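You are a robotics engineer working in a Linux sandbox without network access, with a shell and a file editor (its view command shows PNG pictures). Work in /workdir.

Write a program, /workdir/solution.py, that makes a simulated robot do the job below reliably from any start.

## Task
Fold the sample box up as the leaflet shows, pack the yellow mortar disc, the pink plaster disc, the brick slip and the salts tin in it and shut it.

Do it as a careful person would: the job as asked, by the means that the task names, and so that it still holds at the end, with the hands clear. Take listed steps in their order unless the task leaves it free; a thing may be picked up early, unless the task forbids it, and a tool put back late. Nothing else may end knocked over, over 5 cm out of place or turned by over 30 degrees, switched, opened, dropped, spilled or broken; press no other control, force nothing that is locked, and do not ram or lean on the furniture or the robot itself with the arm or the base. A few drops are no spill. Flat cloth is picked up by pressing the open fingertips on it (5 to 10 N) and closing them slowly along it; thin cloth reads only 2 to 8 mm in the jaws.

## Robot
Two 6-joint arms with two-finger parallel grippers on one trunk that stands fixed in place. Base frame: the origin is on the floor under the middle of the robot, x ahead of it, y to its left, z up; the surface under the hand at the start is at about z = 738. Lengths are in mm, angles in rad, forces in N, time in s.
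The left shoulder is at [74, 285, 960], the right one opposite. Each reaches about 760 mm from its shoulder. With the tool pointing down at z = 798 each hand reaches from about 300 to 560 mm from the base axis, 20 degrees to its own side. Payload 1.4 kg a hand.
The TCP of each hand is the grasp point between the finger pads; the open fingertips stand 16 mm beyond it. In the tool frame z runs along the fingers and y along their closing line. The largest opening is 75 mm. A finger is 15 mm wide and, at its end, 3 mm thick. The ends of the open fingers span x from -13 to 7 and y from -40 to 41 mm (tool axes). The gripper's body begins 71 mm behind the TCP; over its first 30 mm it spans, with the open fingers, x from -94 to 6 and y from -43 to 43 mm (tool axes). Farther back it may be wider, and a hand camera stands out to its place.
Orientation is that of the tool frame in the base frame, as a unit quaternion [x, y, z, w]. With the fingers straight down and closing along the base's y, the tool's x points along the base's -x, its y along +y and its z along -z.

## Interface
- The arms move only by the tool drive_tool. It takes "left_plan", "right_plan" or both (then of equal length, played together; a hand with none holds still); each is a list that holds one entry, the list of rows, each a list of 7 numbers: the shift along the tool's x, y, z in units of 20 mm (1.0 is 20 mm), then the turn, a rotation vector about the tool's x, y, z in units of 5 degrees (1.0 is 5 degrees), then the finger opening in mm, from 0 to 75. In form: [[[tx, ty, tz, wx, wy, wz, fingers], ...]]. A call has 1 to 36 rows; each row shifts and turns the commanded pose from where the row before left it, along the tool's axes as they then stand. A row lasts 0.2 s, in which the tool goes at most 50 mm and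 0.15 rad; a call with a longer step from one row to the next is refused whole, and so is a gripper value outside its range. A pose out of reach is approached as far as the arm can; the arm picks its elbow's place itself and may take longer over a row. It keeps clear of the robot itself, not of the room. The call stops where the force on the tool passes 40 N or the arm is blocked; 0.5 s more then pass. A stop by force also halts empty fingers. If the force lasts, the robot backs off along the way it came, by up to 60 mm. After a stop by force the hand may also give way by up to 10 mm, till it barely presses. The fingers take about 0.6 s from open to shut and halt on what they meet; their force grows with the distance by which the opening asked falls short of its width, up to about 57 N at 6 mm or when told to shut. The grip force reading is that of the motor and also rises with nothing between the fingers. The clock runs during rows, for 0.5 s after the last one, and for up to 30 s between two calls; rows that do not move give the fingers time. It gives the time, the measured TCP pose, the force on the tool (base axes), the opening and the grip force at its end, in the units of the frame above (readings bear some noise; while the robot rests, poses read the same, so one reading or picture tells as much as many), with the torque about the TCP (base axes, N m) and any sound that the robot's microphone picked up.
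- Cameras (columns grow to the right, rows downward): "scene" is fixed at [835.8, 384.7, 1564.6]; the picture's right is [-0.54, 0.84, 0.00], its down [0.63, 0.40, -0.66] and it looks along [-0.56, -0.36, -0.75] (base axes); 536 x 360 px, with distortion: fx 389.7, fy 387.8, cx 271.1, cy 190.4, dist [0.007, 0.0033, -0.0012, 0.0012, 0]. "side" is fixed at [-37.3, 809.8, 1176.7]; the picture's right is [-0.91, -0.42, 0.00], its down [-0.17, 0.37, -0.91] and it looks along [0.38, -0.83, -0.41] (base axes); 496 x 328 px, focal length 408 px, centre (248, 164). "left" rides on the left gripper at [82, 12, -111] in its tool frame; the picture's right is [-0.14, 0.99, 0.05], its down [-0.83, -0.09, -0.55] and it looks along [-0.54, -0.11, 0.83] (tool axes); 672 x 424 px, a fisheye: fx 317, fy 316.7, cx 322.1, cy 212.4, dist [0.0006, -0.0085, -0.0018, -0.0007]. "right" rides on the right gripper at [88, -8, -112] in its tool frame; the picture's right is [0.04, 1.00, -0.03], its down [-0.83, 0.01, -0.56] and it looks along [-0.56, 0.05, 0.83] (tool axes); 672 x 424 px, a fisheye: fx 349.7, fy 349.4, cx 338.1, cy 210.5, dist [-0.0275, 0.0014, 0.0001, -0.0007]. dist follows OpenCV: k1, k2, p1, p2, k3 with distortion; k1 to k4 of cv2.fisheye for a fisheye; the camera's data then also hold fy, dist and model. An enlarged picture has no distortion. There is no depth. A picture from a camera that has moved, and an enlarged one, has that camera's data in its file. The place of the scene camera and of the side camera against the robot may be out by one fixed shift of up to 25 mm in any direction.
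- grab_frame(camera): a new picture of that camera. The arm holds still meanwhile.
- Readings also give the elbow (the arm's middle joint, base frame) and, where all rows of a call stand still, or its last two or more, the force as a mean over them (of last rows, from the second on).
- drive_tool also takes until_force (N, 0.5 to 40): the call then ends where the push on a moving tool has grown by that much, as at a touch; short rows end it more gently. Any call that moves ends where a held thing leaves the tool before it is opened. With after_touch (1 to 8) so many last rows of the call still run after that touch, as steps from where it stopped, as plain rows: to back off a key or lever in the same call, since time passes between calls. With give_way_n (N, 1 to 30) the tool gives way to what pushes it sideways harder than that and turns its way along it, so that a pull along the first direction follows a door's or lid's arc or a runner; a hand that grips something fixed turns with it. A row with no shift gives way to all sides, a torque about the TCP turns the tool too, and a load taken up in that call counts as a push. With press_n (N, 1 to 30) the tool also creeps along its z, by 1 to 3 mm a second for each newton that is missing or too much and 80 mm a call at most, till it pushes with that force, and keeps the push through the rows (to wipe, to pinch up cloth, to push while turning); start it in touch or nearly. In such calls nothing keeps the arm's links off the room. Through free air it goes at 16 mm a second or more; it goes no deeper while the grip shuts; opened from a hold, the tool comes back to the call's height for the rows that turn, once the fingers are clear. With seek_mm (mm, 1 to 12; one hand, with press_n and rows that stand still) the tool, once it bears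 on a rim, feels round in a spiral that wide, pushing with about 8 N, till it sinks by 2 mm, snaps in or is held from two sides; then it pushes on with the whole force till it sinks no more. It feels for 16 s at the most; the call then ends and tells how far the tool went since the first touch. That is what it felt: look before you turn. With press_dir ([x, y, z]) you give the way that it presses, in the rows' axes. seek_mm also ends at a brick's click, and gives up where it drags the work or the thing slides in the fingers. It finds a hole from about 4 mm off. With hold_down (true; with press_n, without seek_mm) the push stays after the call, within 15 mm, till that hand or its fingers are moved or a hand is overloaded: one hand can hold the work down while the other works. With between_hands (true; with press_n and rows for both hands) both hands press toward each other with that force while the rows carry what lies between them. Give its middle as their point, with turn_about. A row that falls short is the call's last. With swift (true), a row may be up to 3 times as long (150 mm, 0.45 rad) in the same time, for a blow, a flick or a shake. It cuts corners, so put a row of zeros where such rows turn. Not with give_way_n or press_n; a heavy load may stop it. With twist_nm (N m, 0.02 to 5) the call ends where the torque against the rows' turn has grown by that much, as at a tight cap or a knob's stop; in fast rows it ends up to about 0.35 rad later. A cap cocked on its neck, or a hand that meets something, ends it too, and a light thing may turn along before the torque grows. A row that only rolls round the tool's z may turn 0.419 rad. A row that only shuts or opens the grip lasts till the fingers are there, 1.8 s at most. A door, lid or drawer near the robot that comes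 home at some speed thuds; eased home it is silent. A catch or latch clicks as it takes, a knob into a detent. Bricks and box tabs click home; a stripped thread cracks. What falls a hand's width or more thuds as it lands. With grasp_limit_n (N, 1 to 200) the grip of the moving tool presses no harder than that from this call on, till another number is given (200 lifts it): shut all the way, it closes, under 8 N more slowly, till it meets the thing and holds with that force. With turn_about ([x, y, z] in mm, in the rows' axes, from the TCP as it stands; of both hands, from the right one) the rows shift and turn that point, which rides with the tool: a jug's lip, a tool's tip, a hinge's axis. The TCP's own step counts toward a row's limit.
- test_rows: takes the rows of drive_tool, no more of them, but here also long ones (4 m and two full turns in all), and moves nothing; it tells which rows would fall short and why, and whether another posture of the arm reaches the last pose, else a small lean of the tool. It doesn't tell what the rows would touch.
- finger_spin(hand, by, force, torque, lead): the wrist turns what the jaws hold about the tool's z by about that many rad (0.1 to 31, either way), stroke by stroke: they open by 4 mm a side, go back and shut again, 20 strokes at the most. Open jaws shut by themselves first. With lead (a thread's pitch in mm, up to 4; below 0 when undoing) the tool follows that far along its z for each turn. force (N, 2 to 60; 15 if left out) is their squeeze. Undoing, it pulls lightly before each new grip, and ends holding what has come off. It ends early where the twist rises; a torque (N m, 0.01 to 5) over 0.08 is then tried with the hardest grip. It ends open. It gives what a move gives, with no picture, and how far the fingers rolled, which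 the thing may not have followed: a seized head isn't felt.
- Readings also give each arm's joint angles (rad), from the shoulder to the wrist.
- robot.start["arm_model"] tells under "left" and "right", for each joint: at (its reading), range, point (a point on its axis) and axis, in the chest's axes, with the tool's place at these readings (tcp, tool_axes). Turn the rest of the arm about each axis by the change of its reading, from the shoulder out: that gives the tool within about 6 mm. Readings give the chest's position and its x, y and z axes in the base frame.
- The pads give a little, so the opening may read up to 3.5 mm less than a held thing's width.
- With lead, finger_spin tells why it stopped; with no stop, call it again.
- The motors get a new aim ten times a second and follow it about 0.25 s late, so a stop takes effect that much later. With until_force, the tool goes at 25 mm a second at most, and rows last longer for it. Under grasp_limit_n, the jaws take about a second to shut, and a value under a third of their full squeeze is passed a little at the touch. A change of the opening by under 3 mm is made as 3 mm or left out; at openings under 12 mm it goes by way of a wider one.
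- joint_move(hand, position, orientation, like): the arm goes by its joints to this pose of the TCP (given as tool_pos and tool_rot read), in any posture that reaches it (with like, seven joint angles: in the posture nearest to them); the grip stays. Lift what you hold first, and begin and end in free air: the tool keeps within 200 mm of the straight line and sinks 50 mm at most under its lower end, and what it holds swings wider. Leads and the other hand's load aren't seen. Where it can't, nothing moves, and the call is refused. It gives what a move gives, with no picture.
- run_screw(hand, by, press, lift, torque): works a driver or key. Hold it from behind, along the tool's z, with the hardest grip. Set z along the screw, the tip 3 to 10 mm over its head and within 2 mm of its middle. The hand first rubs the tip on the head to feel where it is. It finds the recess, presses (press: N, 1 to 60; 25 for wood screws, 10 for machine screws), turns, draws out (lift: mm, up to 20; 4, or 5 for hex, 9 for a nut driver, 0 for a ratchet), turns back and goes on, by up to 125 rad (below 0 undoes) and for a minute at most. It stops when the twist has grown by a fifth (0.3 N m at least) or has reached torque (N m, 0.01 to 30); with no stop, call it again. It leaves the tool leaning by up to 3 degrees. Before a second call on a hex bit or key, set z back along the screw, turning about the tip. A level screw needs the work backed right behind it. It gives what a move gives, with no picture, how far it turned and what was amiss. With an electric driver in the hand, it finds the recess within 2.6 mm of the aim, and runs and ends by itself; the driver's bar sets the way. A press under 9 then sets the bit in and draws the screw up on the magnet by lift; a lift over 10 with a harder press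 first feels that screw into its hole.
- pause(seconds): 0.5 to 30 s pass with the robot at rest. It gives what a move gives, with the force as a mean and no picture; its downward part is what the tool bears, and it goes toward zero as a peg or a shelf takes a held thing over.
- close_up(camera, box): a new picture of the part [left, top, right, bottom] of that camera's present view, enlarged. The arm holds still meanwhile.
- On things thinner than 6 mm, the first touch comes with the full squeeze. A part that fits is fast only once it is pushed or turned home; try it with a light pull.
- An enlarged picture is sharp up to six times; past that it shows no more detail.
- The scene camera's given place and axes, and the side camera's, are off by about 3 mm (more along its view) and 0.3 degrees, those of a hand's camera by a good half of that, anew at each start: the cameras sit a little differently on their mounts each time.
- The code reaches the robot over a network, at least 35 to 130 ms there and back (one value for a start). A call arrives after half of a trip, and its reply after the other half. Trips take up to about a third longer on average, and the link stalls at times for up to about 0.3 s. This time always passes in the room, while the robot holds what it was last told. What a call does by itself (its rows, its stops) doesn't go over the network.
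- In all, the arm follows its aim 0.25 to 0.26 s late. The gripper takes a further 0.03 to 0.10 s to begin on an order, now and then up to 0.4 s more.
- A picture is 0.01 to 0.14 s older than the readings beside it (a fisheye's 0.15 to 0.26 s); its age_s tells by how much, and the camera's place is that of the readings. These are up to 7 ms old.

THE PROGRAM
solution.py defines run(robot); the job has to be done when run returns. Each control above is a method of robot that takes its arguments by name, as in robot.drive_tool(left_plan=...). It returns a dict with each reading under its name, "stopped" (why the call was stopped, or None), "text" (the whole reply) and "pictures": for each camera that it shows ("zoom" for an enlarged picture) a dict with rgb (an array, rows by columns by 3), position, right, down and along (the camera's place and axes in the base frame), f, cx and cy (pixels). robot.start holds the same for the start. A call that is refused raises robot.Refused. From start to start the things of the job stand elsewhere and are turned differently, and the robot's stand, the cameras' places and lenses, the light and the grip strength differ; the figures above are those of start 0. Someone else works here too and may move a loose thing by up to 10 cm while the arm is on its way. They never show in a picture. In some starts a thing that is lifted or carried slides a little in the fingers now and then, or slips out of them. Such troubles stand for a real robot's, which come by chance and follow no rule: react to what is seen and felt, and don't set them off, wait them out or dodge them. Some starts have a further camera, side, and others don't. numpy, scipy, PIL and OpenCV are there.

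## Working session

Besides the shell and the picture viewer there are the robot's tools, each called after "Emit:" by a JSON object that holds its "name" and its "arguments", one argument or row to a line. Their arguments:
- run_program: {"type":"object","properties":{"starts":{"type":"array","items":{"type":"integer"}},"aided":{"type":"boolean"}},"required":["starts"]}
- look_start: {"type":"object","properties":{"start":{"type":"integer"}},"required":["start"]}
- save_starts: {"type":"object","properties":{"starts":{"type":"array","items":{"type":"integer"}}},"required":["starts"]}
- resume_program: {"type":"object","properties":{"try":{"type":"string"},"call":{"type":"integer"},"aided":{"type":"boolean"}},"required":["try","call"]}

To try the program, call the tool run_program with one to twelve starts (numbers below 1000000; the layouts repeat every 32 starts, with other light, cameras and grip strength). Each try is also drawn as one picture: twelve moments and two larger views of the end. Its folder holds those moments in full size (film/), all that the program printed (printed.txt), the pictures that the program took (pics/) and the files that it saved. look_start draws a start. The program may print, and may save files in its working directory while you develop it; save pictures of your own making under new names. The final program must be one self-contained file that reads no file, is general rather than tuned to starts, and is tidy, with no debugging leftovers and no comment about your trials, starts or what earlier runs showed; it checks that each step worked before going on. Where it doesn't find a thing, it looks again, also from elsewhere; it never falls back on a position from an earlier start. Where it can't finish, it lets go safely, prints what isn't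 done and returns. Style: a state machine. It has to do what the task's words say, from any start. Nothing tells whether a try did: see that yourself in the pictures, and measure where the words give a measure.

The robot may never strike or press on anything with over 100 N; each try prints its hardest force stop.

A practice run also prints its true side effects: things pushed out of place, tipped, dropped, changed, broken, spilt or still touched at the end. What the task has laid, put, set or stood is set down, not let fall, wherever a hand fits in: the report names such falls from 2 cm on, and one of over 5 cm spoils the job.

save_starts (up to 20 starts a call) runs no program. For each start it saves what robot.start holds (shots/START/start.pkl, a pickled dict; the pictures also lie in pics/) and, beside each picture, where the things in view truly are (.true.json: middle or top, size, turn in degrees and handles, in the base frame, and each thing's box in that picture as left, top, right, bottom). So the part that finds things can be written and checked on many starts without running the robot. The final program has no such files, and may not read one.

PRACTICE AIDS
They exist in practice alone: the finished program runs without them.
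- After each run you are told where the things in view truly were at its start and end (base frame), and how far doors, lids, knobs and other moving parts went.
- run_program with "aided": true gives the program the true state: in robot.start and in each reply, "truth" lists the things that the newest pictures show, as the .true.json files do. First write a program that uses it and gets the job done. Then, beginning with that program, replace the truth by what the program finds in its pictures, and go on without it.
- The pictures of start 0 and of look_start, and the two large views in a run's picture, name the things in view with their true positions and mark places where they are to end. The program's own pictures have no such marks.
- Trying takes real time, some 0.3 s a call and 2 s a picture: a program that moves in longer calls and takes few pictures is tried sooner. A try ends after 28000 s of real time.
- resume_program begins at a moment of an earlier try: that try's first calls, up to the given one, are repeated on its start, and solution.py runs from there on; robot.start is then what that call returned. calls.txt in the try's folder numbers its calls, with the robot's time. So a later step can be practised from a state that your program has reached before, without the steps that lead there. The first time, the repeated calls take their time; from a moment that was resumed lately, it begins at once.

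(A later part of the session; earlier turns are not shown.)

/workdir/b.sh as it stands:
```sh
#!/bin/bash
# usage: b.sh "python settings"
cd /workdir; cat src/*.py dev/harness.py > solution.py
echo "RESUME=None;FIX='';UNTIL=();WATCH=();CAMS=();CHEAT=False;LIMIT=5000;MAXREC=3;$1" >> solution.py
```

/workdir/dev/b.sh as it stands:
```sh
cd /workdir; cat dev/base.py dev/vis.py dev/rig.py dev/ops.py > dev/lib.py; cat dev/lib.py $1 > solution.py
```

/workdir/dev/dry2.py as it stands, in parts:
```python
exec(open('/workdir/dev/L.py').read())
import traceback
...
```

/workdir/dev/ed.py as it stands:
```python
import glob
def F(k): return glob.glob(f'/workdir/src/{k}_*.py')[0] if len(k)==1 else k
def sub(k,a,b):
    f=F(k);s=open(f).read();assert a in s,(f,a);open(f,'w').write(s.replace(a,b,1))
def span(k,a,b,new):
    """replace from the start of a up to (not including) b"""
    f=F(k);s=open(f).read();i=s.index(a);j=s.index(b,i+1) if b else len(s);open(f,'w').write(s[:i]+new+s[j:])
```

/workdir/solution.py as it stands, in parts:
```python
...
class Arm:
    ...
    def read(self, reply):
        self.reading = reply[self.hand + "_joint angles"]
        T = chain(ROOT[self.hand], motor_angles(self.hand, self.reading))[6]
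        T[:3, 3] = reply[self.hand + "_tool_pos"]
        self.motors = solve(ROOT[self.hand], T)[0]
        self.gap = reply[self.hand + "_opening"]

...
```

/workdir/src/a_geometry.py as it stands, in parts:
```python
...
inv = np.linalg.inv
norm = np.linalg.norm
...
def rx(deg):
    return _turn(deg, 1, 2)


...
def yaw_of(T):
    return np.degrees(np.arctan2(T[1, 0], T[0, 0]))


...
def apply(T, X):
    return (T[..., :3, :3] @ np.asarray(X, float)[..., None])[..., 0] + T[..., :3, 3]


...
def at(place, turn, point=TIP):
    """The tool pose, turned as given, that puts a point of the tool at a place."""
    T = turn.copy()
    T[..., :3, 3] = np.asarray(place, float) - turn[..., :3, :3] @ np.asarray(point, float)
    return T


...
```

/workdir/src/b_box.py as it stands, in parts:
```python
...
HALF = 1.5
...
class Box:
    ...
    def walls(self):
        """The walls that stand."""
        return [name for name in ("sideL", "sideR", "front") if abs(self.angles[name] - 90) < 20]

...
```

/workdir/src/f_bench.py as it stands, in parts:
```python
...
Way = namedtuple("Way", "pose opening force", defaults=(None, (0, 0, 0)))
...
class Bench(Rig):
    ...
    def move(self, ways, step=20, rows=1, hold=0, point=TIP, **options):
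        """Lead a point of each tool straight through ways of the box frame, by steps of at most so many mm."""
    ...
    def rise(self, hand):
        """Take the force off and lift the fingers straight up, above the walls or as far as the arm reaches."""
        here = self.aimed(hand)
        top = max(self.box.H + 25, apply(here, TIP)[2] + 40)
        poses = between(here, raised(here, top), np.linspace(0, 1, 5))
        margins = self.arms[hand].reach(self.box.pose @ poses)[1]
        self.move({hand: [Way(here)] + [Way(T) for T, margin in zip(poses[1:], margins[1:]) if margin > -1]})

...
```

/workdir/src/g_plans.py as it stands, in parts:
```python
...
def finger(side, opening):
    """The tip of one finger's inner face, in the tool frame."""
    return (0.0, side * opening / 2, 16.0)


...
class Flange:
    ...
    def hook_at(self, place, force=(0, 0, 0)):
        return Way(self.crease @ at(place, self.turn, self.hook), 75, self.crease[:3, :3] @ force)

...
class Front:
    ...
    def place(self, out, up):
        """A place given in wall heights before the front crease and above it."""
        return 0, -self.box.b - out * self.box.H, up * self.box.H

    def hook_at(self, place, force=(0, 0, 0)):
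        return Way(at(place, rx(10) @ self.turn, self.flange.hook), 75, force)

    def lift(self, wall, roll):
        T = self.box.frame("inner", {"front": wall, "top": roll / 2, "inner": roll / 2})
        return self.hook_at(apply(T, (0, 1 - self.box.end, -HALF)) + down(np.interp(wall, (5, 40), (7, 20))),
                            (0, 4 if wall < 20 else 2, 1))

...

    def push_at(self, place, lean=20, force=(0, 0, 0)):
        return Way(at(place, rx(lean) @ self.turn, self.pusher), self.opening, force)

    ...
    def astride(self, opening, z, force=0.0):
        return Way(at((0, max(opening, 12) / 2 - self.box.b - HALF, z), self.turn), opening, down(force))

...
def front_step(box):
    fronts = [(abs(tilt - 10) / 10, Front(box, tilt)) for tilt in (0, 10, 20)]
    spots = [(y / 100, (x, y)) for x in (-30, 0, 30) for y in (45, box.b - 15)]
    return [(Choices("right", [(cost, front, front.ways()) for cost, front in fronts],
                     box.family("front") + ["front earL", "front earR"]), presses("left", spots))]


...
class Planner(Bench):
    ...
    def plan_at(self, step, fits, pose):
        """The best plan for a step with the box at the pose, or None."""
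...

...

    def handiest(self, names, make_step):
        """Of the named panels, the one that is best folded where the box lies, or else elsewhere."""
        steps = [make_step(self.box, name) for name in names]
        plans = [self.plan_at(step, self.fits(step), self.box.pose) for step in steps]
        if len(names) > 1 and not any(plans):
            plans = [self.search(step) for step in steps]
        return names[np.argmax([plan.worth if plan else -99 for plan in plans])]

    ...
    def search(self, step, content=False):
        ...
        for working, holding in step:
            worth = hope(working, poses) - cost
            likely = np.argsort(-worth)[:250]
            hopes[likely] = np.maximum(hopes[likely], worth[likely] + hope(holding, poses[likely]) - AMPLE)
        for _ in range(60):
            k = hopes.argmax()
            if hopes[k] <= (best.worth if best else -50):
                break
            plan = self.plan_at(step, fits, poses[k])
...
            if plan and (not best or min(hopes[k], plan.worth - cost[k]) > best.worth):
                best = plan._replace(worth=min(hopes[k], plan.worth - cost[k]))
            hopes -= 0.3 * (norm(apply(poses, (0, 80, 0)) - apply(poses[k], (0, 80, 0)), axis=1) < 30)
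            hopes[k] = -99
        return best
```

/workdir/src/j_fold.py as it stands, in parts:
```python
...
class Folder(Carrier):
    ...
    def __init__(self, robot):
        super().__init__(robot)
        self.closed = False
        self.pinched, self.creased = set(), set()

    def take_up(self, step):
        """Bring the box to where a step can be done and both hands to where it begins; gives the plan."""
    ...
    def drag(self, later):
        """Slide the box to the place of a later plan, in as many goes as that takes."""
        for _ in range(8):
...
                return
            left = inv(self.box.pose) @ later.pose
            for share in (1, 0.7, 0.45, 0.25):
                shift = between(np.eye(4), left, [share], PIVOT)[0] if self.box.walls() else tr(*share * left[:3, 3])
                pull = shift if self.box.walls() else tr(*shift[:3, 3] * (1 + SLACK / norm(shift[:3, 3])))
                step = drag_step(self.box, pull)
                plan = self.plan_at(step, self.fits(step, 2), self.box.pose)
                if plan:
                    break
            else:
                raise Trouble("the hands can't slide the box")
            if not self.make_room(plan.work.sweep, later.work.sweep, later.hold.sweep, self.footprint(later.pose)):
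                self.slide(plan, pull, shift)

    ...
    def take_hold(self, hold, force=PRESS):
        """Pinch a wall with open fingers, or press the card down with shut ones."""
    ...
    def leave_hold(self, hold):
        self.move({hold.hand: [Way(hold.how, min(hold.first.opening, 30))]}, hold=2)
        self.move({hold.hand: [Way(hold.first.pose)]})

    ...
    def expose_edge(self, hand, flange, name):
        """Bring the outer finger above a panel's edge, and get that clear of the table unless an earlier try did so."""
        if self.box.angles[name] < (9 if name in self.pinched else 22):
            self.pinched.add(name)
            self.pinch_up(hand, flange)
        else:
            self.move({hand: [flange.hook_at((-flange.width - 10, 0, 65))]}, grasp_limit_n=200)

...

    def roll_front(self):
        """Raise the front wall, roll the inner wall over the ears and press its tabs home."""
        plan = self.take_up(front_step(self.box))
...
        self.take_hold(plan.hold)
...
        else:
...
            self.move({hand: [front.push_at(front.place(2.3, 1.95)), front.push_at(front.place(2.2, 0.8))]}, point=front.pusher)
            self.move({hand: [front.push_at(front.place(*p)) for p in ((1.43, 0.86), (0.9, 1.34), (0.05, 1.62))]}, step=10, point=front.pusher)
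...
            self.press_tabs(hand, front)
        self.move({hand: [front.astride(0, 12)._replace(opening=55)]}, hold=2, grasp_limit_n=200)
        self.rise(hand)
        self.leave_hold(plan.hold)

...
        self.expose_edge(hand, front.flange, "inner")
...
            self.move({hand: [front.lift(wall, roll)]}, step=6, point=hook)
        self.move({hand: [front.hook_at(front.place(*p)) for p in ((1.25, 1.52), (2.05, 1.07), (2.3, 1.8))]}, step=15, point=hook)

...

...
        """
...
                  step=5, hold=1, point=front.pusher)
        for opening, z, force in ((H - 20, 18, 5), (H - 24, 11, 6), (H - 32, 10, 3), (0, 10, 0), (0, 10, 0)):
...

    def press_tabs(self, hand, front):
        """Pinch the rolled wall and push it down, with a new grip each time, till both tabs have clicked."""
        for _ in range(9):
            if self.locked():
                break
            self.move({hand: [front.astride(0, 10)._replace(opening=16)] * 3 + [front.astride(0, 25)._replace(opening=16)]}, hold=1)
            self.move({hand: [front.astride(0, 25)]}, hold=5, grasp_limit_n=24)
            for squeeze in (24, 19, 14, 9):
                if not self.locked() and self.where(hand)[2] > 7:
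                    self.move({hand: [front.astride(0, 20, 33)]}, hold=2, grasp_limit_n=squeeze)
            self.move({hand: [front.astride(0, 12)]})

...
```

```bash
cd /workdir && cat > /tmp/e1.py <<'E'
import sys;sys.path.insert(0,'/workdir/dev')
from ed import *
span('g','''    def shoulder(''','''    def push_at(''','''    def shoulder(self, wall, gap=0.0, depth=10.0):
        """The outer finger at the top of the front wall, once that is rolled, and the inner finger on the inner wall."""
        _, y, z = apply(rx(-wall), (0, -self.box.H, -HALF))
        return Way(at((0, y - self.box.b - gap, z - depth), rx(28) @ self.turn, finger(-1, self.opening)), self.opening,
                   (0, 0 if gap else 2.5, 0))

''')
sub('g','''            plan = self.plan_at(step, fits, poses[k])
            if plan and''','''            plan = self.plan_at(step, fits, poses[k])
            if plan and self.lies_at(poses[k]):
                plan = plan._replace(pose=self.box.pose)
            if plan and''')
sub('g','''    def handiest(''','''    def lies_at(self, pose):
        left = inv(self.box.pose) @ pose
        return norm(left[:3, 3]) < 7 and (abs(yaw_of(left)) < 4 or not self.box.walls())

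    def handiest(''')
sub('j','''            left = inv(self.box.pose) @ later.pose
            if norm(left[:3, 3]) < 7 and (abs(yaw_of(left)) < 4 or not self.box.walls()):
                return
''','''            if self.lies_at(later.pose):
                return
            left = inv(self.box.pose) @ later.pose
''')
span('j','''    def roll_front(''','''    def press_tabs(''','''    def roll_front(self):
        """Raise the front wall, roll the inner wall over the ears and press its tabs home."""
        plan = self.take_up(front_step(self.box))
        hand, front, angles = plan.work.hand, plan.work.how, self.box.angles
        self.take_hold(plan.hold)
        if angles["front"] > 30 and angles["top"] + angles["inner"] > 70:
            start = angles["front"] - 8
            self.move({hand: [front.shoulder(start, 12, -50), front.shoulder(start, 12)]}, step=12, grasp_limit_n=200)
            self.move({hand: [front.shoulder(wall) for wall in np.linspace(start, 92, 6)]}, step=6)
        else:
            if angles["front"] < 15:
                self.raise_front(hand, front)
            self.move({hand: [front.push_at(front.place(2.3, 1.95)), front.push_at(front.place(2.2, 0.8))]}, point=front.pusher)
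            self.move({hand: [front.push_at(front.place(*p)) for p in ((1.43, 0.86), (0.9, 1.34), (0.05, 1.62))]}, step=10, point=front.pusher)
            self.move({hand: [front.roll(angle) for angle in range(15, 91, 15)]}, step=5, point=front.pusher)
        angles.update(front=52, top=53, inner=45)
        if self.draw_in(hand, front):
            self.press_tabs(hand, front)
        self.move({hand: [front.astride(0, 12)._replace(opening=55)]}, hold=2, grasp_limit_n=200)
        self.rise(hand)
        self.leave_hold(plan.hold)

    def raise_front(self, hand, front):
        """Lift the front by its cut edge, till its crease at the floor has given."""
        hook, end = front.flange.hook, self.box.end
        self.expose_edge(hand, front.flange, "inner")
        self.move({hand: [front.hook_at((0, -end - 4, 0)), front.hook_at((0, 6 - end, -2)),
                          front.hook_at((0, 2 - end, -2), (0, 4, 0))]}, step=4, point=hook)
        for wall, roll in ((5, 20), (15, 32), (30, 32), (50, 30), (68, 25)):
            self.move({hand: [front.lift(wall, roll)]}, step=6, point=hook)
        self.move({hand: [front.hook_at(front.place(*p)) for p in ((1.25, 1.52), (2.05, 1.07), (2.3, 1.8))]}, step=15, point=hook)

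    def draw_in(self, hand, front):
        """Slide the fingers down astride the rolled wall and shut them. Tells whether its two sides have come together.

        Where the tabs jam on the floor, the fingers let go a little and take a deeper grip.
        """
        arm, H = self.arms[hand], self.box.H
        self.move({hand: [front.push_at((0, H - 14 - self.box.b, z), lean, (0, 1, 0)) for z, lean in ((H - 15, 8), (23, 0))]},
                  step=5, hold=1, point=front.pusher)
        for opening, z, force in ((H - 20, 18, 5), (H - 24, 11, 6), (H - 32, 10, 3), (0, 10, 0), (0, 10, 0)):
            self.move({hand: [front.astride(opening, z, force)]}, rows=3, hold=1, loose=True)
        for force in (6, 9, 12):
            if 11 < arm.gap < 30:
                self.move({hand: [front.astride(arm.gap + 9, 8, force)]}, rows=3, hold=2, loose=True)
                self.move({hand: [front.astride(0, 8)]}, rows=4, hold=3, loose=True)
        return 5 < arm.gap < 16

''')
sub('j','self.rolled = self.closed = False','self.closed = False')
E
python3 /tmp/e1.py; grep -n "rolled" src/*.py | grep self; ./b.sh "UNTIL=('back',);RESUME=('082_start27',304);MAXREC=1;LIMIT=150"
```

```text
(no output)
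```

Emit:
{"name": "resume_program", "arguments": {
  "try": "082_start27",
  "call": 304,
  "aided": true
}}

```text
start 27: the program ran to its end; ended at 640 s after 30 calls; force stops 0; side effects: none; picture: runs/084_start27/film.png
truly, at the start (base frame, mm): sample box middle [351.0, 211.0, 737.0], turned 67.0 degrees; yellow mortar disc middle [323.0, -97.0, 745.0], turned -78.0 degrees; sample box inside top [349.0, 212.0, 739.0], turned 67.0 degrees; pink plaster disc middle [342.0, -268.0, 745.0], turned -152.0 degrees; brick slip middle [503.0, -98.0, 744.0], turned -25.0 degrees; salts tin middle [432.0, -26.0, 745.0], turned 3.0 degrees; sample box left side middle [302.0, 96.0, 737.0], turned to 0.0 degrees (shut 90.0, open 0.0); sample box left front ear middle [419.0, 46.0, 737.0], turned to 0.0 degrees (shut 90.0, open 0.0); sample box left back ear middle [188.0, 145.0, 737.0], turned to 0.0 degrees (shut 90.0, open 0.0); sample box front wall middle [466.0, 162.0, 737.0], turned to -0.0 degrees (shut 90.0, open 0.0); sample box wall top middle [491.0, 151.0, 737.0], turned to 0.0 degrees (shut 90.0, open 0.0); sample box back wall middle [237.0, 260.0, 737.0], turned to -0.0 degrees (shut 90.0, open 0.0); sample box inner wall middle [516.0, 140.0, 737.0], turned to 0.0 degrees (shut 90.0, open 0.0); sample box right side middle [401.0, 326.0, 737.0], turned to 0.0 degrees (shut 90.0, open 0.0); sample box right front ear middle [518.0, 276.0, 737.0], turned to -0.0 degrees (shut 90.0, open 0.0); sample box left lid wing middle [78.0, 203.0, 737.0], turned to 0.0 degrees (shut 90.0, open 0.0)
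truly, at the end (base frame, mm): sample box middle [431.0, 124.0, 737.0], turned -1.0 degrees; yellow mortar disc middle [399.0, -376.0, 745.0], turned -138.0 degrees; sample box inside top [432.0, 126.0, 739.0], turned -1.0 degrees; pink plaster disc middle [342.0, -268.0, 745.0], turned -152.0 degrees; brick slip middle [445.0, -279.0, 744.0], turned -54.0 degrees; salts tin middle [496.0, -352.0, 745.0], turned -23.0 degrees; sample box wall top middle [430.0, 27.0, 786.0], turned to 79.9 degrees (shut 90.0, open 0.0); sample box left side middle [331.0, 126.0, 762.0], turned to 91.1 degrees (shut 90.0, open 0.0); sample box inner wall middle [430.0, 31.0, 763.0], turned to 99.1 degrees (shut 90.0, open 0.0); sample box front wall middle [430.0, 24.0, 762.0], turned to 89.5 degrees (shut 90.0, open 0.0); sample box left back ear middle [360.0, 220.0, 761.0], turned to 95.7 degrees (shut 90.0, open 0.0); sample box left lid wing middle [321.0, 374.0, 737.0], turned to 0.0 degrees (shut 90.0, open 0.0); sample box lid middle [436.0, 369.0, 737.0], turned to -0.0 degrees (shut 90.0, open 0.0); sample box back wall middle [434.0, 249.0, 737.0], turned to 0.0 degrees (shut 90.0, open 0.0); sample box right back ear middle [507.0, 217.0, 761.0], turned to 95.3 degrees (shut 90.0, open 0.0); sample box right side middle [532.0, 122.0, 762.0], turned to 91.1 degrees (shut 90.0, open 0.0)
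truly, parts that move: sample box left side turns from 90 (shut) to 0 (open) degrees: 0 at the start, 0 to 160.3 on the way, 91.1 at the end; sample box left front ear turns from 90 (shut) to 0 (open) degrees: 0 at the start, -77.4 to 172 on the way, 89.6 at the end; sample box left back ear turns from 90 (shut) to 0 (open) degrees: 0 at the start, -77 to 172 on the way, 95.7 at the end; sample box front wall turns from 90 (shut) to 0 (open) degrees: -0 at the start, -0.1 to 90.9 on the way, 89.5 at the end; sample box wall top turns from 90 (shut) to 0 (open) degrees: 0 at the start, -1.4 to 98.4 on the way, 79.9 at the end; sample box back wall turns from 90 (shut) to 0 (open) degrees: -0 at the start, -0.1 to -0 on the way, 0 at the end; sample box inner wall turns from 90 (shut) to 0 (open) degrees: 0 at the start, 0 to 111.2 on the way, 99.1 at the end; sample box right side turns from 90 (shut) to 0 (open) degrees: 0 at the start, 0 to 161 on the way, 91.1 at the end
334 back real=57 {}
```

```bash
cd /workdir && f=$(ls -d runs/*_start27 | tail -1); awk '$1>=311' $f/log.txt | cut -c1-120 | sed 's/  */ /g' | head -30
```

```text
311 roll_front+7 r[ 0 -127 39] e[0 1 4] o36 front=50 top=69 inner=52
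312 roll_front+8 r[ 1 -86 48] e[1 0 2] o36 front=89 top=54 inner=45
313 draw_in+6 r[ 4 -64 30] e[4 4 7] o36 top=74 inner=56
314 draw_in+9 r[ 0 -91 7] e[ 0 -1 -11] o28 top=90 inner=72
315 draw_in+9 r[ -1 -90 3] e[-1 2 -8] o24 inner=73
317 draw_in+9 r[ -4 -98 3] e[-4 -3 -7] o16 top=70 inner=109
318 draw_in+9 r[ -3 -96 3] e[-3 1 -7] o8 
319 draw_in+9 r[ -3 -96 3] e[-3 1 -7] o8 
320 press_tabs+5 r[ -2 -99 23] e[-2 -2 -2] o16 
321 press_tabs+6 r[ -1 -96 25] e[-1 1 0] o9 inner=111
322 heard click, click
322 press_tabs+9 r[ -1 -98 23] e[-1 -1 3] o9 top=80 inner=100
323 press_tabs+10 r[ -1 -96 24] e[-1 1 12] o9 
324 roll_front+18 r[ -5 -101 6] e[-5 -4 -6] o55 
325 rise+6 r[ 0 -98 71] e[ 0 -1 -2] o55 
326 leave_hold+1 l[-2 85 1] e[-2 -2 -1] o0 
327 leave_hold+2 l[-10 90 60] e[-10 4 -10] o0 
334 track [437. 125.] -1 q0.37/661 | 
334 === front t=640 real=57
334 END {'sideL': 91, 'feL': 90, 'beL': 96, 'front': 90, 'top': 80, 'back': 0, 'inner': 99, 'sideR': 91, 'feR': 90, 'win
```

```bash
cd /workdir && ./b.sh "MAXREC=10;LIMIT=3400"; python3 -c "import ast;ast.parse(open('solution.py').read())"
```

```text
(no output)
```

Emit:
{"name": "run_program", "arguments": {
  "starts": [21,23,24,27,31,37,42,45,48,43],
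  "aided": true
}}

```text
start 21: the program ran to its end; ended at 1345 s after 659 calls; force stops 0; side effects: none; picture: runs/085_start21/film.png
truly, at the start (base frame, mm): sample box middle [321.0, 172.0, 744.0], turned -5.0 degrees; yellow mortar disc middle [405.0, -360.0, 751.0], turned -170.0 degrees; sample box inside top [321.0, 174.0, 745.0], turned -5.0 degrees; pink plaster disc middle [311.0, -288.0, 751.0], turned 43.0 degrees; brick slip middle [488.0, -207.0, 751.0], turned -13.0 degrees; salts tin middle [345.0, -120.0, 752.0], turned -108.0 degrees; sample box front wall middle [310.0, 51.0, 744.0], turned to -0.0 degrees (shut 90.0, open 0.0); sample box wall top middle [307.0, 22.0, 744.0], turned to -0.0 degrees (shut 90.0, open 0.0); sample box left front ear middle [181.0, 60.0, 744.0], turned to -0.0 degrees (shut 90.0, open 0.0); sample box inner wall middle [305.0, -6.0, 744.0], turned to 0.0 degrees (shut 90.0, open 0.0); sample box left side middle [192.0, 184.0, 744.0], turned to 0.0 degrees (shut 90.0, open 0.0); sample box right front ear middle [438.0, 37.0, 744.0], turned to -0.0 degrees (shut 90.0, open 0.0); sample box right side middle [450.0, 160.0, 744.0], turned to 0.0 degrees (shut 90.0, open 0.0); sample box back wall middle [332.0, 293.0, 744.0], turned to -0.0 degrees (shut 90.0, open 0.0); sample box left back ear middle [203.0, 304.0, 744.0], turned to 0.0 degrees (shut 90.0, open 0.0); sample box right back ear middle [461.0, 281.0, 744.0], turned to 0.0 degrees (shut 90.0, open 0.0)
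truly, at the end (base frame, mm): sample box middle [440.0, -179.0, 744.0], turned 10.0 degrees; yellow mortar disc middle [376.0, -135.0, 754.0], turned -131.0 degrees; sample box inside top [439.0, -178.0, 745.0], turned 10.0 degrees; brick slip middle [494.0, -212.0, 754.0], turned 10.0 degrees; salts tin middle [395.0, -231.0, 755.0], turned -129.0 degrees; sample box left side middle [338.0, -197.0, 769.0], turned to 90.9 degrees (shut 90.0, open 0.0); sample box left lid wing middle [343.0, -191.0, 771.0], turned to 97.1 degrees (shut 90.0, open 0.0); sample box wall top middle [455.0, -271.0, 795.0], turned to 80.9 degrees (shut 90.0, open 0.0); sample box inner wall middle [455.0, -267.0, 771.0], turned to 98.2 degrees (shut 90.0, open 0.0); sample box front wall middle [456.0, -274.0, 769.0], turned to 89.5 degrees (shut 90.0, open 0.0); sample box lid flap middle [454.0, -263.0, 767.0], turned to 85.4 degrees (shut 90.0, open 0.0); sample box lid middle [438.0, -172.0, 791.0], turned to 94.4 degrees (shut 90.0, open 0.0); sample box left back ear middle [350.0, -100.0, 769.0], turned to 89.5 degrees (shut 90.0, open 0.0); sample box back wall middle [423.0, -84.0, 769.0], turned to 87.7 degrees (shut 90.0, open 0.0); sample box right lid wing middle [534.0, -159.0, 772.0], turned to 98.3 degrees (shut 90.0, open 0.0); sample box right side middle [541.0, -162.0, 769.0], turned to 91.5 degrees (shut 90.0, open 0.0)
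truly, parts that move: sample box front wall turns from 90 (shut) to 0 (open) degrees: -0 at the start, -0.1 to 90.8 on the way, 89.5 at the end; sample box wall top turns from 90 (shut) to 0 (open) degrees: -0 at the start, -0.7 to 98.3 on the way, 80.9 at the end; sample box left front ear turns from 90 (shut) to 0 (open) degrees: -0 at the start, -64.4 to 172 on the way, 89.6 at the end; sample box inner wall turns from 90 (shut) to 0 (open) degrees: 0 at the start, 0 to 109.2 on the way, 98.2 at the end; sample box left side turns from 90 (shut) to 0 (open) degrees: 0 at the start, 0 to 158.2 on the way, 90.9 at the end; sample box right front ear turns from 90 (shut) to 0 (open) degrees: -0 at the start, -78.4 to 172 on the way, 89.6 at the end; sample box right side turns from 90 (shut) to 0 (open) degrees: 0 at the start, 0 to 160.8 on the way, 91.5 at the end; sample box back wall turns from 90 (shut) to 0 (open) degrees: -0 at the start, -0.4 to 90.7 on the way, 87.7 at the end
659 done real=1358 {'cing the box': 2, 'packing': 5}

start 23: the program ran to its end; ended at 1206 s after 576 calls; force stops 0; side effects: none; picture: runs/085_start23/film.png
truly, at the start (base frame, mm): sample box middle [440.0, 117.0, 735.0], turned -4.0 degrees; yellow mortar disc middle [220.0, -47.0, 744.0], turned 143.0 degrees; sample box inside top [440.0, 118.0, 737.0], turned -4.0 degrees; pink plaster disc middle [289.0, -146.0, 744.0], turned -151.0 degrees; brick slip middle [524.0, -166.0, 743.0], turned 23.0 degrees; salts tin middle [414.0, -291.0, 744.0], turned -175.0 degrees; sample box left front ear middle [302.0, 3.0, 735.0], turned to -0.0 degrees (shut 90.0, open 0.0); sample box left side middle [311.0, 126.0, 735.0], turned to 0.0 degrees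 (shut 90.0, open 0.0); sample box front wall middle [431.0, -6.0, 735.0], turned to -0.0 degrees (shut 90.0, open 0.0); sample box inner wall middle [426.0, -64.0, 735.0], turned to -0.0 degrees (shut 90.0, open 0.0); sample box left back ear middle [320.0, 248.0, 735.0], turned to 0.0 degrees (shut 90.0, open 0.0); sample box wall top middle [428.0, -35.0, 735.0], turned to -0.0 degrees (shut 90.0, open 0.0); sample box back wall middle [449.0, 239.0, 735.0], turned to -0.0 degrees (shut 90.0, open 0.0); sample box right front ear middle [560.0, -17.0, 735.0], turned to -0.0 degrees (shut 90.0, open 0.0); sample box right side middle [569.0, 107.0, 735.0], turned to 0.0 degrees (shut 90.0, open 0.0); sample box left lid wing middle [339.0, 368.0, 735.0], turned to 0.0 degrees (shut 90.0, open 0.0)
truly, at the end (base frame, mm): sample box middle [468.0, -128.0, 735.0], turned -1.0 degrees; yellow mortar disc middle [412.0, -72.0, 747.0], turned 98.0 degrees; pink plaster disc middle [523.0, -177.0, 747.0], turned -167.0 degrees; salts tin middle [414.0, -171.0, 747.0], turned -161.0 degrees; sample box wall top middle [466.0, -221.0, 788.0], turned to 79.9 degrees (shut 90.0, open 0.0); sample box left side middle [365.0, -126.0, 762.0], turned to 90.7 degrees (shut 90.0, open 0.0); sample box left lid wing middle [373.0, -122.0, 764.0], turned to 100.3 degrees (shut 90.0, open 0.0); sample box front wall middle [466.0, -224.0, 762.0], turned to 89.6 degrees (shut 90.0, open 0.0); sample box inner wall middle [466.0, -217.0, 763.0], turned to 99.2 degrees (shut 90.0, open 0.0); sample box lid flap middle [466.0, -213.0, 759.0], turned to 85.5 degrees (shut 90.0, open 0.0); sample box lid middle [468.0, -121.0, 784.0], turned to 94.3 degrees (shut 90.0, open 0.0);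 sample box left back ear middle [396.0, -34.0, 761.0], turned to 89.5 degrees (shut 90.0, open 0.0); sample box back wall middle [469.0, -31.0, 762.0], turned to 87.8 degrees (shut 90.0, open 0.0); sample box right lid wing middle [562.0, -125.0, 764.0], turned to 102.3 degrees (shut 90.0, open 0.0); sample box right side middle [570.0, -130.0, 762.0], turned to 91.4 degrees (shut 90.0, open 0.0); sample box right back ear middle [543.0, -36.0, 761.0], turned to 89.5 degrees (shut 90.0, open 0.0)
truly, parts that move: sample box left front ear turns from 90 (shut) to 0 (open) degrees: -0 at the start, -78.1 to 172 on the way, 89.6 at the end; sample box left side turns from 90 (shut) to 0 (open) degrees: 0 at the start, 0 to 160.7 on the way, 90.7 at the end; sample box front wall turns from 90 (shut) to 0 (open) degrees: -0 at the start, -0.1 to 90.8 on the way, 89.6 at the end; sample box inner wall turns from 90 (shut) to 0 (open) degrees: -0 at the start, -0 to 111.2 on the way, 99.2 at the end; sample box left back ear turns from 90 (shut) to 0 (open) degrees: 0 at the start, -76.8 to 172 on the way, 89.5 at the end; sample box wall top turns from 90 (shut) to 0 (open) degrees: -0 at the start, -0.6 to 98.8 on the way, 79.9 at the end; sample box back wall turns from 90 (shut) to 0 (open) degrees: -0 at the start, -0.1 to 90.6 on the way, 87.8 at the end; sample box right front ear turns from 90 (shut) to 0 (open) degrees: -0 at the start, -78.9 to 172 on the way, 89.6 at the end
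While folding the sides: stopped in row 11 (right hand): the arm was blocked; the commanded pose is now the measured one
576 done real=1220 {'ng the sideR': 2, 'packing': 5}

start 24: the program ran to its end; ended at 1317 s after 615 calls; force stops 0; side effects: none; picture: runs/085_start24/film.png
truly, at the start (base frame, mm): sample box middle [441.0, 174.0, 735.0], turned 51.0 degrees; yellow mortar disc middle [383.0, -129.0, 742.0], turned -89.0 degrees; sample box inside top [440.0, 175.0, 736.0], turned 51.0 degrees; pink plaster disc middle [375.0, -281.0, 742.0], turned 10.0 degrees; brick slip middle [511.0, -193.0, 742.0], turned -169.0 degrees; salts tin middle [624.0, -120.0, 743.0], turned 154.0 degrees; sample box left side middle [359.0, 72.0, 735.0], turned to 0.0 degrees (shut 90.0, open 0.0); sample box left back ear middle [272.0, 142.0, 735.0], turned to 0.0 degrees (shut 90.0, open 0.0); sample box left front ear middle [447.0, 0.0, 735.0], turned to -0.0 degrees (shut 90.0, open 0.0); sample box back wall middle [354.0, 244.0, 735.0], turned to -0.0 degrees (shut 90.0, open 0.0); sample box left lid wing middle [193.0, 219.0, 735.0], turned to 0.0 degrees (shut 90.0, open 0.0); sample box front wall middle [528.0, 103.0, 735.0], turned to -0.0 degrees (shut 90.0, open 0.0); sample box wall top middle [551.0, 85.0, 735.0], turned to -0.0 degrees (shut 90.0, open 0.0); sample box lid middle [272.0, 311.0, 735.0], turned to -0.0 degrees (shut 90.0, open 0.0); sample box inner wall middle [573.0, 67.0, 735.0], turned to -0.0 degrees (shut 90.0, open 0.0); sample box right side middle [524.0, 276.0, 735.0], turned to 0.0 degrees (shut 90.0, open 0.0)
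truly, at the end (base frame, mm): sample box middle [472.0, -103.0, 735.0], turned 0.0 degrees; yellow mortar disc middle [414.0, -60.0, 745.0], turned -73.0 degrees; sample box inside top [472.0, -102.0, 736.0], turned 0.0 degrees; pink plaster disc middle [530.0, -139.0, 745.0], turned 26.0 degrees; brick slip middle [523.0, -70.0, 745.0], turned 90.0 degrees; salts tin middle [411.0, -136.0, 746.0], turned 138.0 degrees; sample box wall top middle [473.0, -186.0, 787.0], turned to 80.8 degrees (shut 90.0, open 0.0); sample box left side middle [368.0, -104.0, 761.0], turned to 90.7 degrees (shut 90.0, open 0.0); sample box front wall middle [473.0, -189.0, 761.0], turned to 89.5 degrees (shut 90.0, open 0.0); sample box inner wall middle [473.0, -182.0, 762.0], turned to 98.4 degrees (shut 90.0, open 0.0); sample box left lid wing middle [376.0, -99.0, 763.0], turned to 102.2 degrees (shut 90.0, open 0.0); sample box lid flap middle [473.0, -178.0, 758.0], turned to 85.2 degrees (shut 90.0, open 0.0); sample box lid middle [472.0, -96.0, 783.0], turned to 94.6 degrees (shut 90.0, open 0.0); sample box left back ear middle [396.0, -21.0, 760.0], turned to 89.5 degrees (shut 90.0, open 0.0); sample box back wall middle [472.0, -17.0, 761.0], turned to 87.7 degrees (shut 90.0, open 0.0); sample box right lid wing middle [570.0, -99.0, 763.0], turned to 99.3 degrees (shut 90.0, open 0.0)
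truly, parts that move: sample box left side turns from 90 (shut) to 0 (open) degrees: 0 at the start, 0 to 160.2 on the way, 90.7 at the end; sample box left back ear turns from 90 (shut) to 0 (open) degrees: 0 at the start, -71.1 to 172 on the way, 89.5 at the end; sample box left front ear turns from 90 (shut) to 0 (open) degrees: -0 at the start, -76.6 to 172 on the way, 89.6 at the end; sample box back wall turns from 90 (shut) to 0 (open) degrees: -0 at the start, -0.1 to 90.7 on the way, 87.7 at the end; sample box left lid wing turns from 90 (shut) to 0 (open) degrees: 0 at the start, 0 to 172 on the way, 102.2 at the end; sample box front wall turns from 90 (shut) to 0 (open) degrees: -0 at the start, -0.1 to 90.8 on the way, 89.5 at the end; sample box wall top turns from 90 (shut) to 0 (open) degrees: -0 at the start, -1.5 to 98.2 on the way, 80.8 at the end; sample box lid turns from 90 (shut) to 0 (open) degrees: -0 at the start, -2.1 to 94.6 on the way, 94.6 at the end
615 done real=1329 {'ng the wingR': 2, 'packing': 5}

start 27: the program ran to its end; ended at 1243 s after 633 calls; force stops 0; side effects: none; picture: runs/085_start27/film.png
truly, at the start (base frame, mm): sample box middle [351.0, 211.0, 737.0], turned 67.0 degrees; yellow mortar disc middle [323.0, -97.0, 745.0], turned -78.0 degrees; sample box inside top [349.0, 212.0, 739.0], turned 67.0 degrees; pink plaster disc middle [342.0, -268.0, 745.0], turned -152.0 degrees; brick slip middle [503.0, -98.0, 744.0], turned -25.0 degrees; salts tin middle [432.0, -26.0, 745.0], turned 3.0 degrees; sample box left side middle [302.0, 96.0, 737.0], turned to 0.0 degrees (shut 90.0, open 0.0); sample box left front ear middle [419.0, 46.0, 737.0], turned to 0.0 degrees (shut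 90.0, open 0.0); sample box left back ear middle [188.0, 145.0, 737.0], turned to 0.0 degrees (shut 90.0, open 0.0); sample box front wall middle [466.0, 162.0, 737.0], turned to -0.0 degrees (shut 90.0, open 0.0); sample box wall top middle [491.0, 151.0, 737.0], turned to 0.0 degrees (shut 90.0, open 0.0); sample box back wall middle [237.0, 260.0, 737.0], turned to -0.0 degrees (shut 90.0, open 0.0); sample box inner wall middle [516.0, 140.0, 737.0], turned to 0.0 degrees (shut 90.0, open 0.0); sample box right side middle [401.0, 326.0, 737.0], turned to 0.0 degrees (shut 90.0, open 0.0); sample box right front ear middle [518.0, 276.0, 737.0], turned to -0.0 degrees (shut 90.0, open 0.0); sample box left lid wing middle [78.0, 203.0, 737.0], turned to 0.0 degrees (shut 90.0, open 0.0)
truly, at the end (base frame, mm): sample box middle [438.0, -25.0, 737.0], turned 1.0 degrees; sample box inside top [438.0, -23.0, 739.0], turned 1.0 degrees; sample box wall top middle [439.0, -122.0, 786.0], turned to 80.8 degrees (shut 90.0, open 0.0); sample box front wall middle [439.0, -125.0, 762.0], turned to 89.5 degrees (shut 90.0, open 0.0); sample box inner wall middle [439.0, -118.0, 763.0], turned to 98.3 degrees (shut 90.0, open 0.0); sample box left back ear middle [364.0, 72.0, 761.0], turned to 89.6 degrees (shut 90.0, open 0.0); sample box lid flap middle [439.0, -114.0, 759.0], turned to 85.3 degrees (shut 90.0, open 0.0); sample box back wall middle [437.0, 77.0, 762.0], turned to 87.6 degrees (shut 90.0, open 0.0); sample box left side middle [337.0, -26.0, 762.0], turned to 90.9 degrees (shut 90.0, open 0.0); sample box left lid wing middle [344.0, -21.0, 764.0], turned to 98.6 degrees (shut 90.0, open 0.0); sample box lid middle [438.0, -18.0, 782.0], turned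 to 94.4 degrees (shut 90.0, open 0.0); sample box right back ear middle [510.0, 73.0, 761.0], turned to 90.0 degrees (shut 90.0, open 0.0); sample box right lid wing middle [533.0, -19.0, 764.0], turned to 94.0 degrees (shut 90.0, open 0.0); sample box right side middle [538.0, -24.0, 762.0], turned to 90.9 degrees (shut 90.0, open 0.0)
truly, parts that move: sample box left side turns from 90 (shut) to 0 (open) degrees: 0 at the start, 0 to 160.9 on the way, 90.9 at the end; sample box left front ear turns from 90 (shut) to 0 (open) degrees: 0 at the start, -78.9 to 172 on the way, 89.6 at the end; sample box left back ear turns from 90 (shut) to 0 (open) degrees: 0 at the start, -78.7 to 172 on the way, 89.6 at the end; sample box front wall turns from 90 (shut) to 0 (open) degrees: -0 at the start, -0.1 to 90.9 on the way, 89.5 at the end; sample box wall top turns from 90 (shut) to 0 (open) degrees: 0 at the start, -1.3 to 97.7 on the way, 80.8 at the end; sample box back wall turns from 90 (shut) to 0 (open) degrees: -0 at the start, -0.2 to 90.7 on the way, 87.6 at the end; sample box inner wall turns from 90 (shut) to 0 (open) degrees: 0 at the start, 0 to 111 on the way, 98.3 at the end; sample box right side turns from 90 (shut) to 0 (open) degrees: 0 at the start, 0 to 160.7 on the way, 90.9 at the end
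633 done real=1264 {'ng the wingR': 2, 'packing': 6}

start 31: the program ran to its end; ended at 1293 s after 601 calls; force stops 0; side effects: none; picture: runs/085_start31/film.png
truly, at the start (base frame, mm): sample box middle [398.0, 126.0, 736.0], turned -14.0 degrees; yellow mortar disc middle [308.0, -139.0, 744.0], turned -177.0 degrees; sample box inside top [399.0, 128.0, 738.0], turned -14.0 degrees; pink plaster disc middle [381.0, -132.0, 744.0], turned -171.0 degrees; brick slip middle [340.0, -250.0, 744.0], turned 146.0 degrees; salts tin middle [525.0, -291.0, 745.0], turned 11.0 degrees; sample box left side middle [283.0, 154.0, 736.0], turned to 0.0 degrees (shut 90.0, open 0.0); sample box left front ear middle [256.0, 43.0, 736.0], turned to -0.0 degrees (shut 90.0, open 0.0); sample box front wall middle [371.0, 14.0, 736.0], turned to -0.0 degrees (shut 90.0, open 0.0); sample box wall top middle [364.0, -14.0, 736.0], turned to -0.0 degrees (shut 90.0, open 0.0); sample box inner wall middle [357.0, -41.0, 736.0], turned to -0.0 degrees (shut 90.0, open 0.0); sample box left back ear middle [310.0, 265.0, 736.0], turned to 0.0 degrees (shut 90.0, open 0.0); sample box back wall middle [426.0, 237.0, 736.0], turned to -0.0 degrees (shut 90.0, open 0.0); sample box right front ear middle [486.0, -13.0, 736.0], turned to -0.0 degrees (shut 90.0, open 0.0); sample box right side middle [514.0, 98.0, 736.0], turned to 0.0 degrees (shut 90.0, open 0.0); sample box right back ear middle [541.0, 209.0, 736.0], turned to 0.0 degrees (shut 90.0, open 0.0)
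truly, at the end (base frame, mm): sample box middle [486.0, -101.0, 736.0], turned 10.0 degrees; yellow mortar disc middle [533.0, -128.0, 747.0], turned 176.0 degrees; sample box inside top [485.0, -99.0, 738.0], turned 10.0 degrees; pink plaster disc middle [432.0, -61.0, 747.0], turned -162.0 degrees; brick slip middle [516.0, -58.0, 747.0], turned 100.0 degrees; salts tin middle [449.0, -149.0, 748.0], turned 35.0 degrees; sample box left side middle [395.0, -117.0, 762.0], turned to 91.4 degrees (shut 90.0, open 0.0); sample box left lid wing middle [402.0, -111.0, 764.0], turned to 101.7 degrees (shut 90.0, open 0.0); sample box wall top middle [500.0, -186.0, 788.0], turned to 80.4 degrees (shut 90.0, open 0.0); sample box front wall middle [501.0, -189.0, 762.0], turned to 89.5 degrees (shut 90.0, open 0.0); sample box inner wall middle [500.0, -182.0, 763.0], turned to 98.7 degrees (shut 90.0, open 0.0); sample box lid flap middle [499.0, -177.0, 760.0], turned to 85.2 degrees (shut 90.0, open 0.0); sample box lid middle [484.0, -94.0, 784.0], turned to 94.5 degrees (shut 90.0, open 0.0); sample box left back ear middle [408.0, -27.0, 761.0], turned to 89.8 degrees (shut 90.0, open 0.0); sample box back wall middle [470.0, -12.0, 762.0], turned to 87.7 degrees (shut 90.0, open 0.0); sample box right lid wing middle [569.0, -82.0, 764.0], turned to 98.3 degrees (shut 90.0, open 0.0)
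truly, parts that move: sample box left side turns from 90 (shut) to 0 (open) degrees: 0 at the start, 0 to 159.5 on the way, 91.4 at the end; sample box left front ear turns from 90 (shut) to 0 (open) degrees: -0 at the start, -74.4 to 172 on the way, 89.6 at the end; sample box front wall turns from 90 (shut) to 0 (open) degrees: -0 at the start, -0.1 to 90.7 on the way, 89.5 at the end; sample box wall top turns from 90 (shut) to 0 (open) degrees: -0 at the start, -1.1 to 97.8 on the way, 80.4 at the end; sample box inner wall turns from 90 (shut) to 0 (open) degrees: -0 at the start, -0 to 110.8 on the way, 98.7 at the end; sample box left back ear turns from 90 (shut) to 0 (open) degrees: 0 at the start, -67.8 to 172 on the way, 89.8 at the end; sample box back wall turns from 90 (shut) to 0 (open) degrees: -0 at the start, -1.8 to 90.7 on the way, 87.7 at the end; sample box right front ear turns from 90 (shut) to 0 (open) degrees: -0 at the start, -77.1 to 172 on the way, 89.6 at the end
601 done real=1308 {'ng the wingL': 2, 'packing': 5}

start 37: the program ran to its end; ended at 1094 s after 539 calls; force stops 0; side effects: none; picture: runs/085_start37/film.png
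truly, at the start (base frame, mm): sample box middle [354.0, 36.0, 734.0], turned 17.0 degrees; yellow mortar disc middle [345.0, -464.0, 742.0], turned -93.0 degrees; sample box inside top [354.0, 38.0, 735.0], turned 17.0 degrees; pink plaster disc middle [269.0, -212.0, 742.0], turned 38.0 degrees; brick slip middle [338.0, -301.0, 741.0], turned -80.0 degrees; salts tin middle [379.0, -228.0, 741.0], turned -31.0 degrees; sample box left side middle [233.0, 0.0, 734.0], turned to 0.0 degrees (shut 90.0, open 0.0); sample box left front ear middle [270.0, -120.0, 734.0], turned to -0.0 degrees (shut 90.0, open 0.0); sample box front wall middle [391.0, -86.0, 734.0], turned to -0.0 degrees (shut 90.0, open 0.0); sample box left back ear middle [197.0, 119.0, 734.0], turned to 0.0 degrees (shut 90.0, open 0.0); sample box wall top middle [400.0, -116.0, 734.0], turned to -0.0 degrees (shut 90.0, open 0.0); sample box back wall middle [317.0, 158.0, 734.0], turned to -0.0 degrees (shut 90.0, open 0.0); sample box inner wall middle [409.0, -145.0, 734.0], turned to -0.0 degrees (shut 90.0, open 0.0); sample box right side middle [475.0, 73.0, 734.0], turned to 0.0 degrees (shut 90.0, open 0.0); sample box right front ear middle [511.0, -47.0, 734.0], turned to -0.0 degrees (shut 90.0, open 0.0); sample box right back ear middle [438.0, 193.0, 734.0], turned to 0.0 degrees (shut 90.0, open 0.0)
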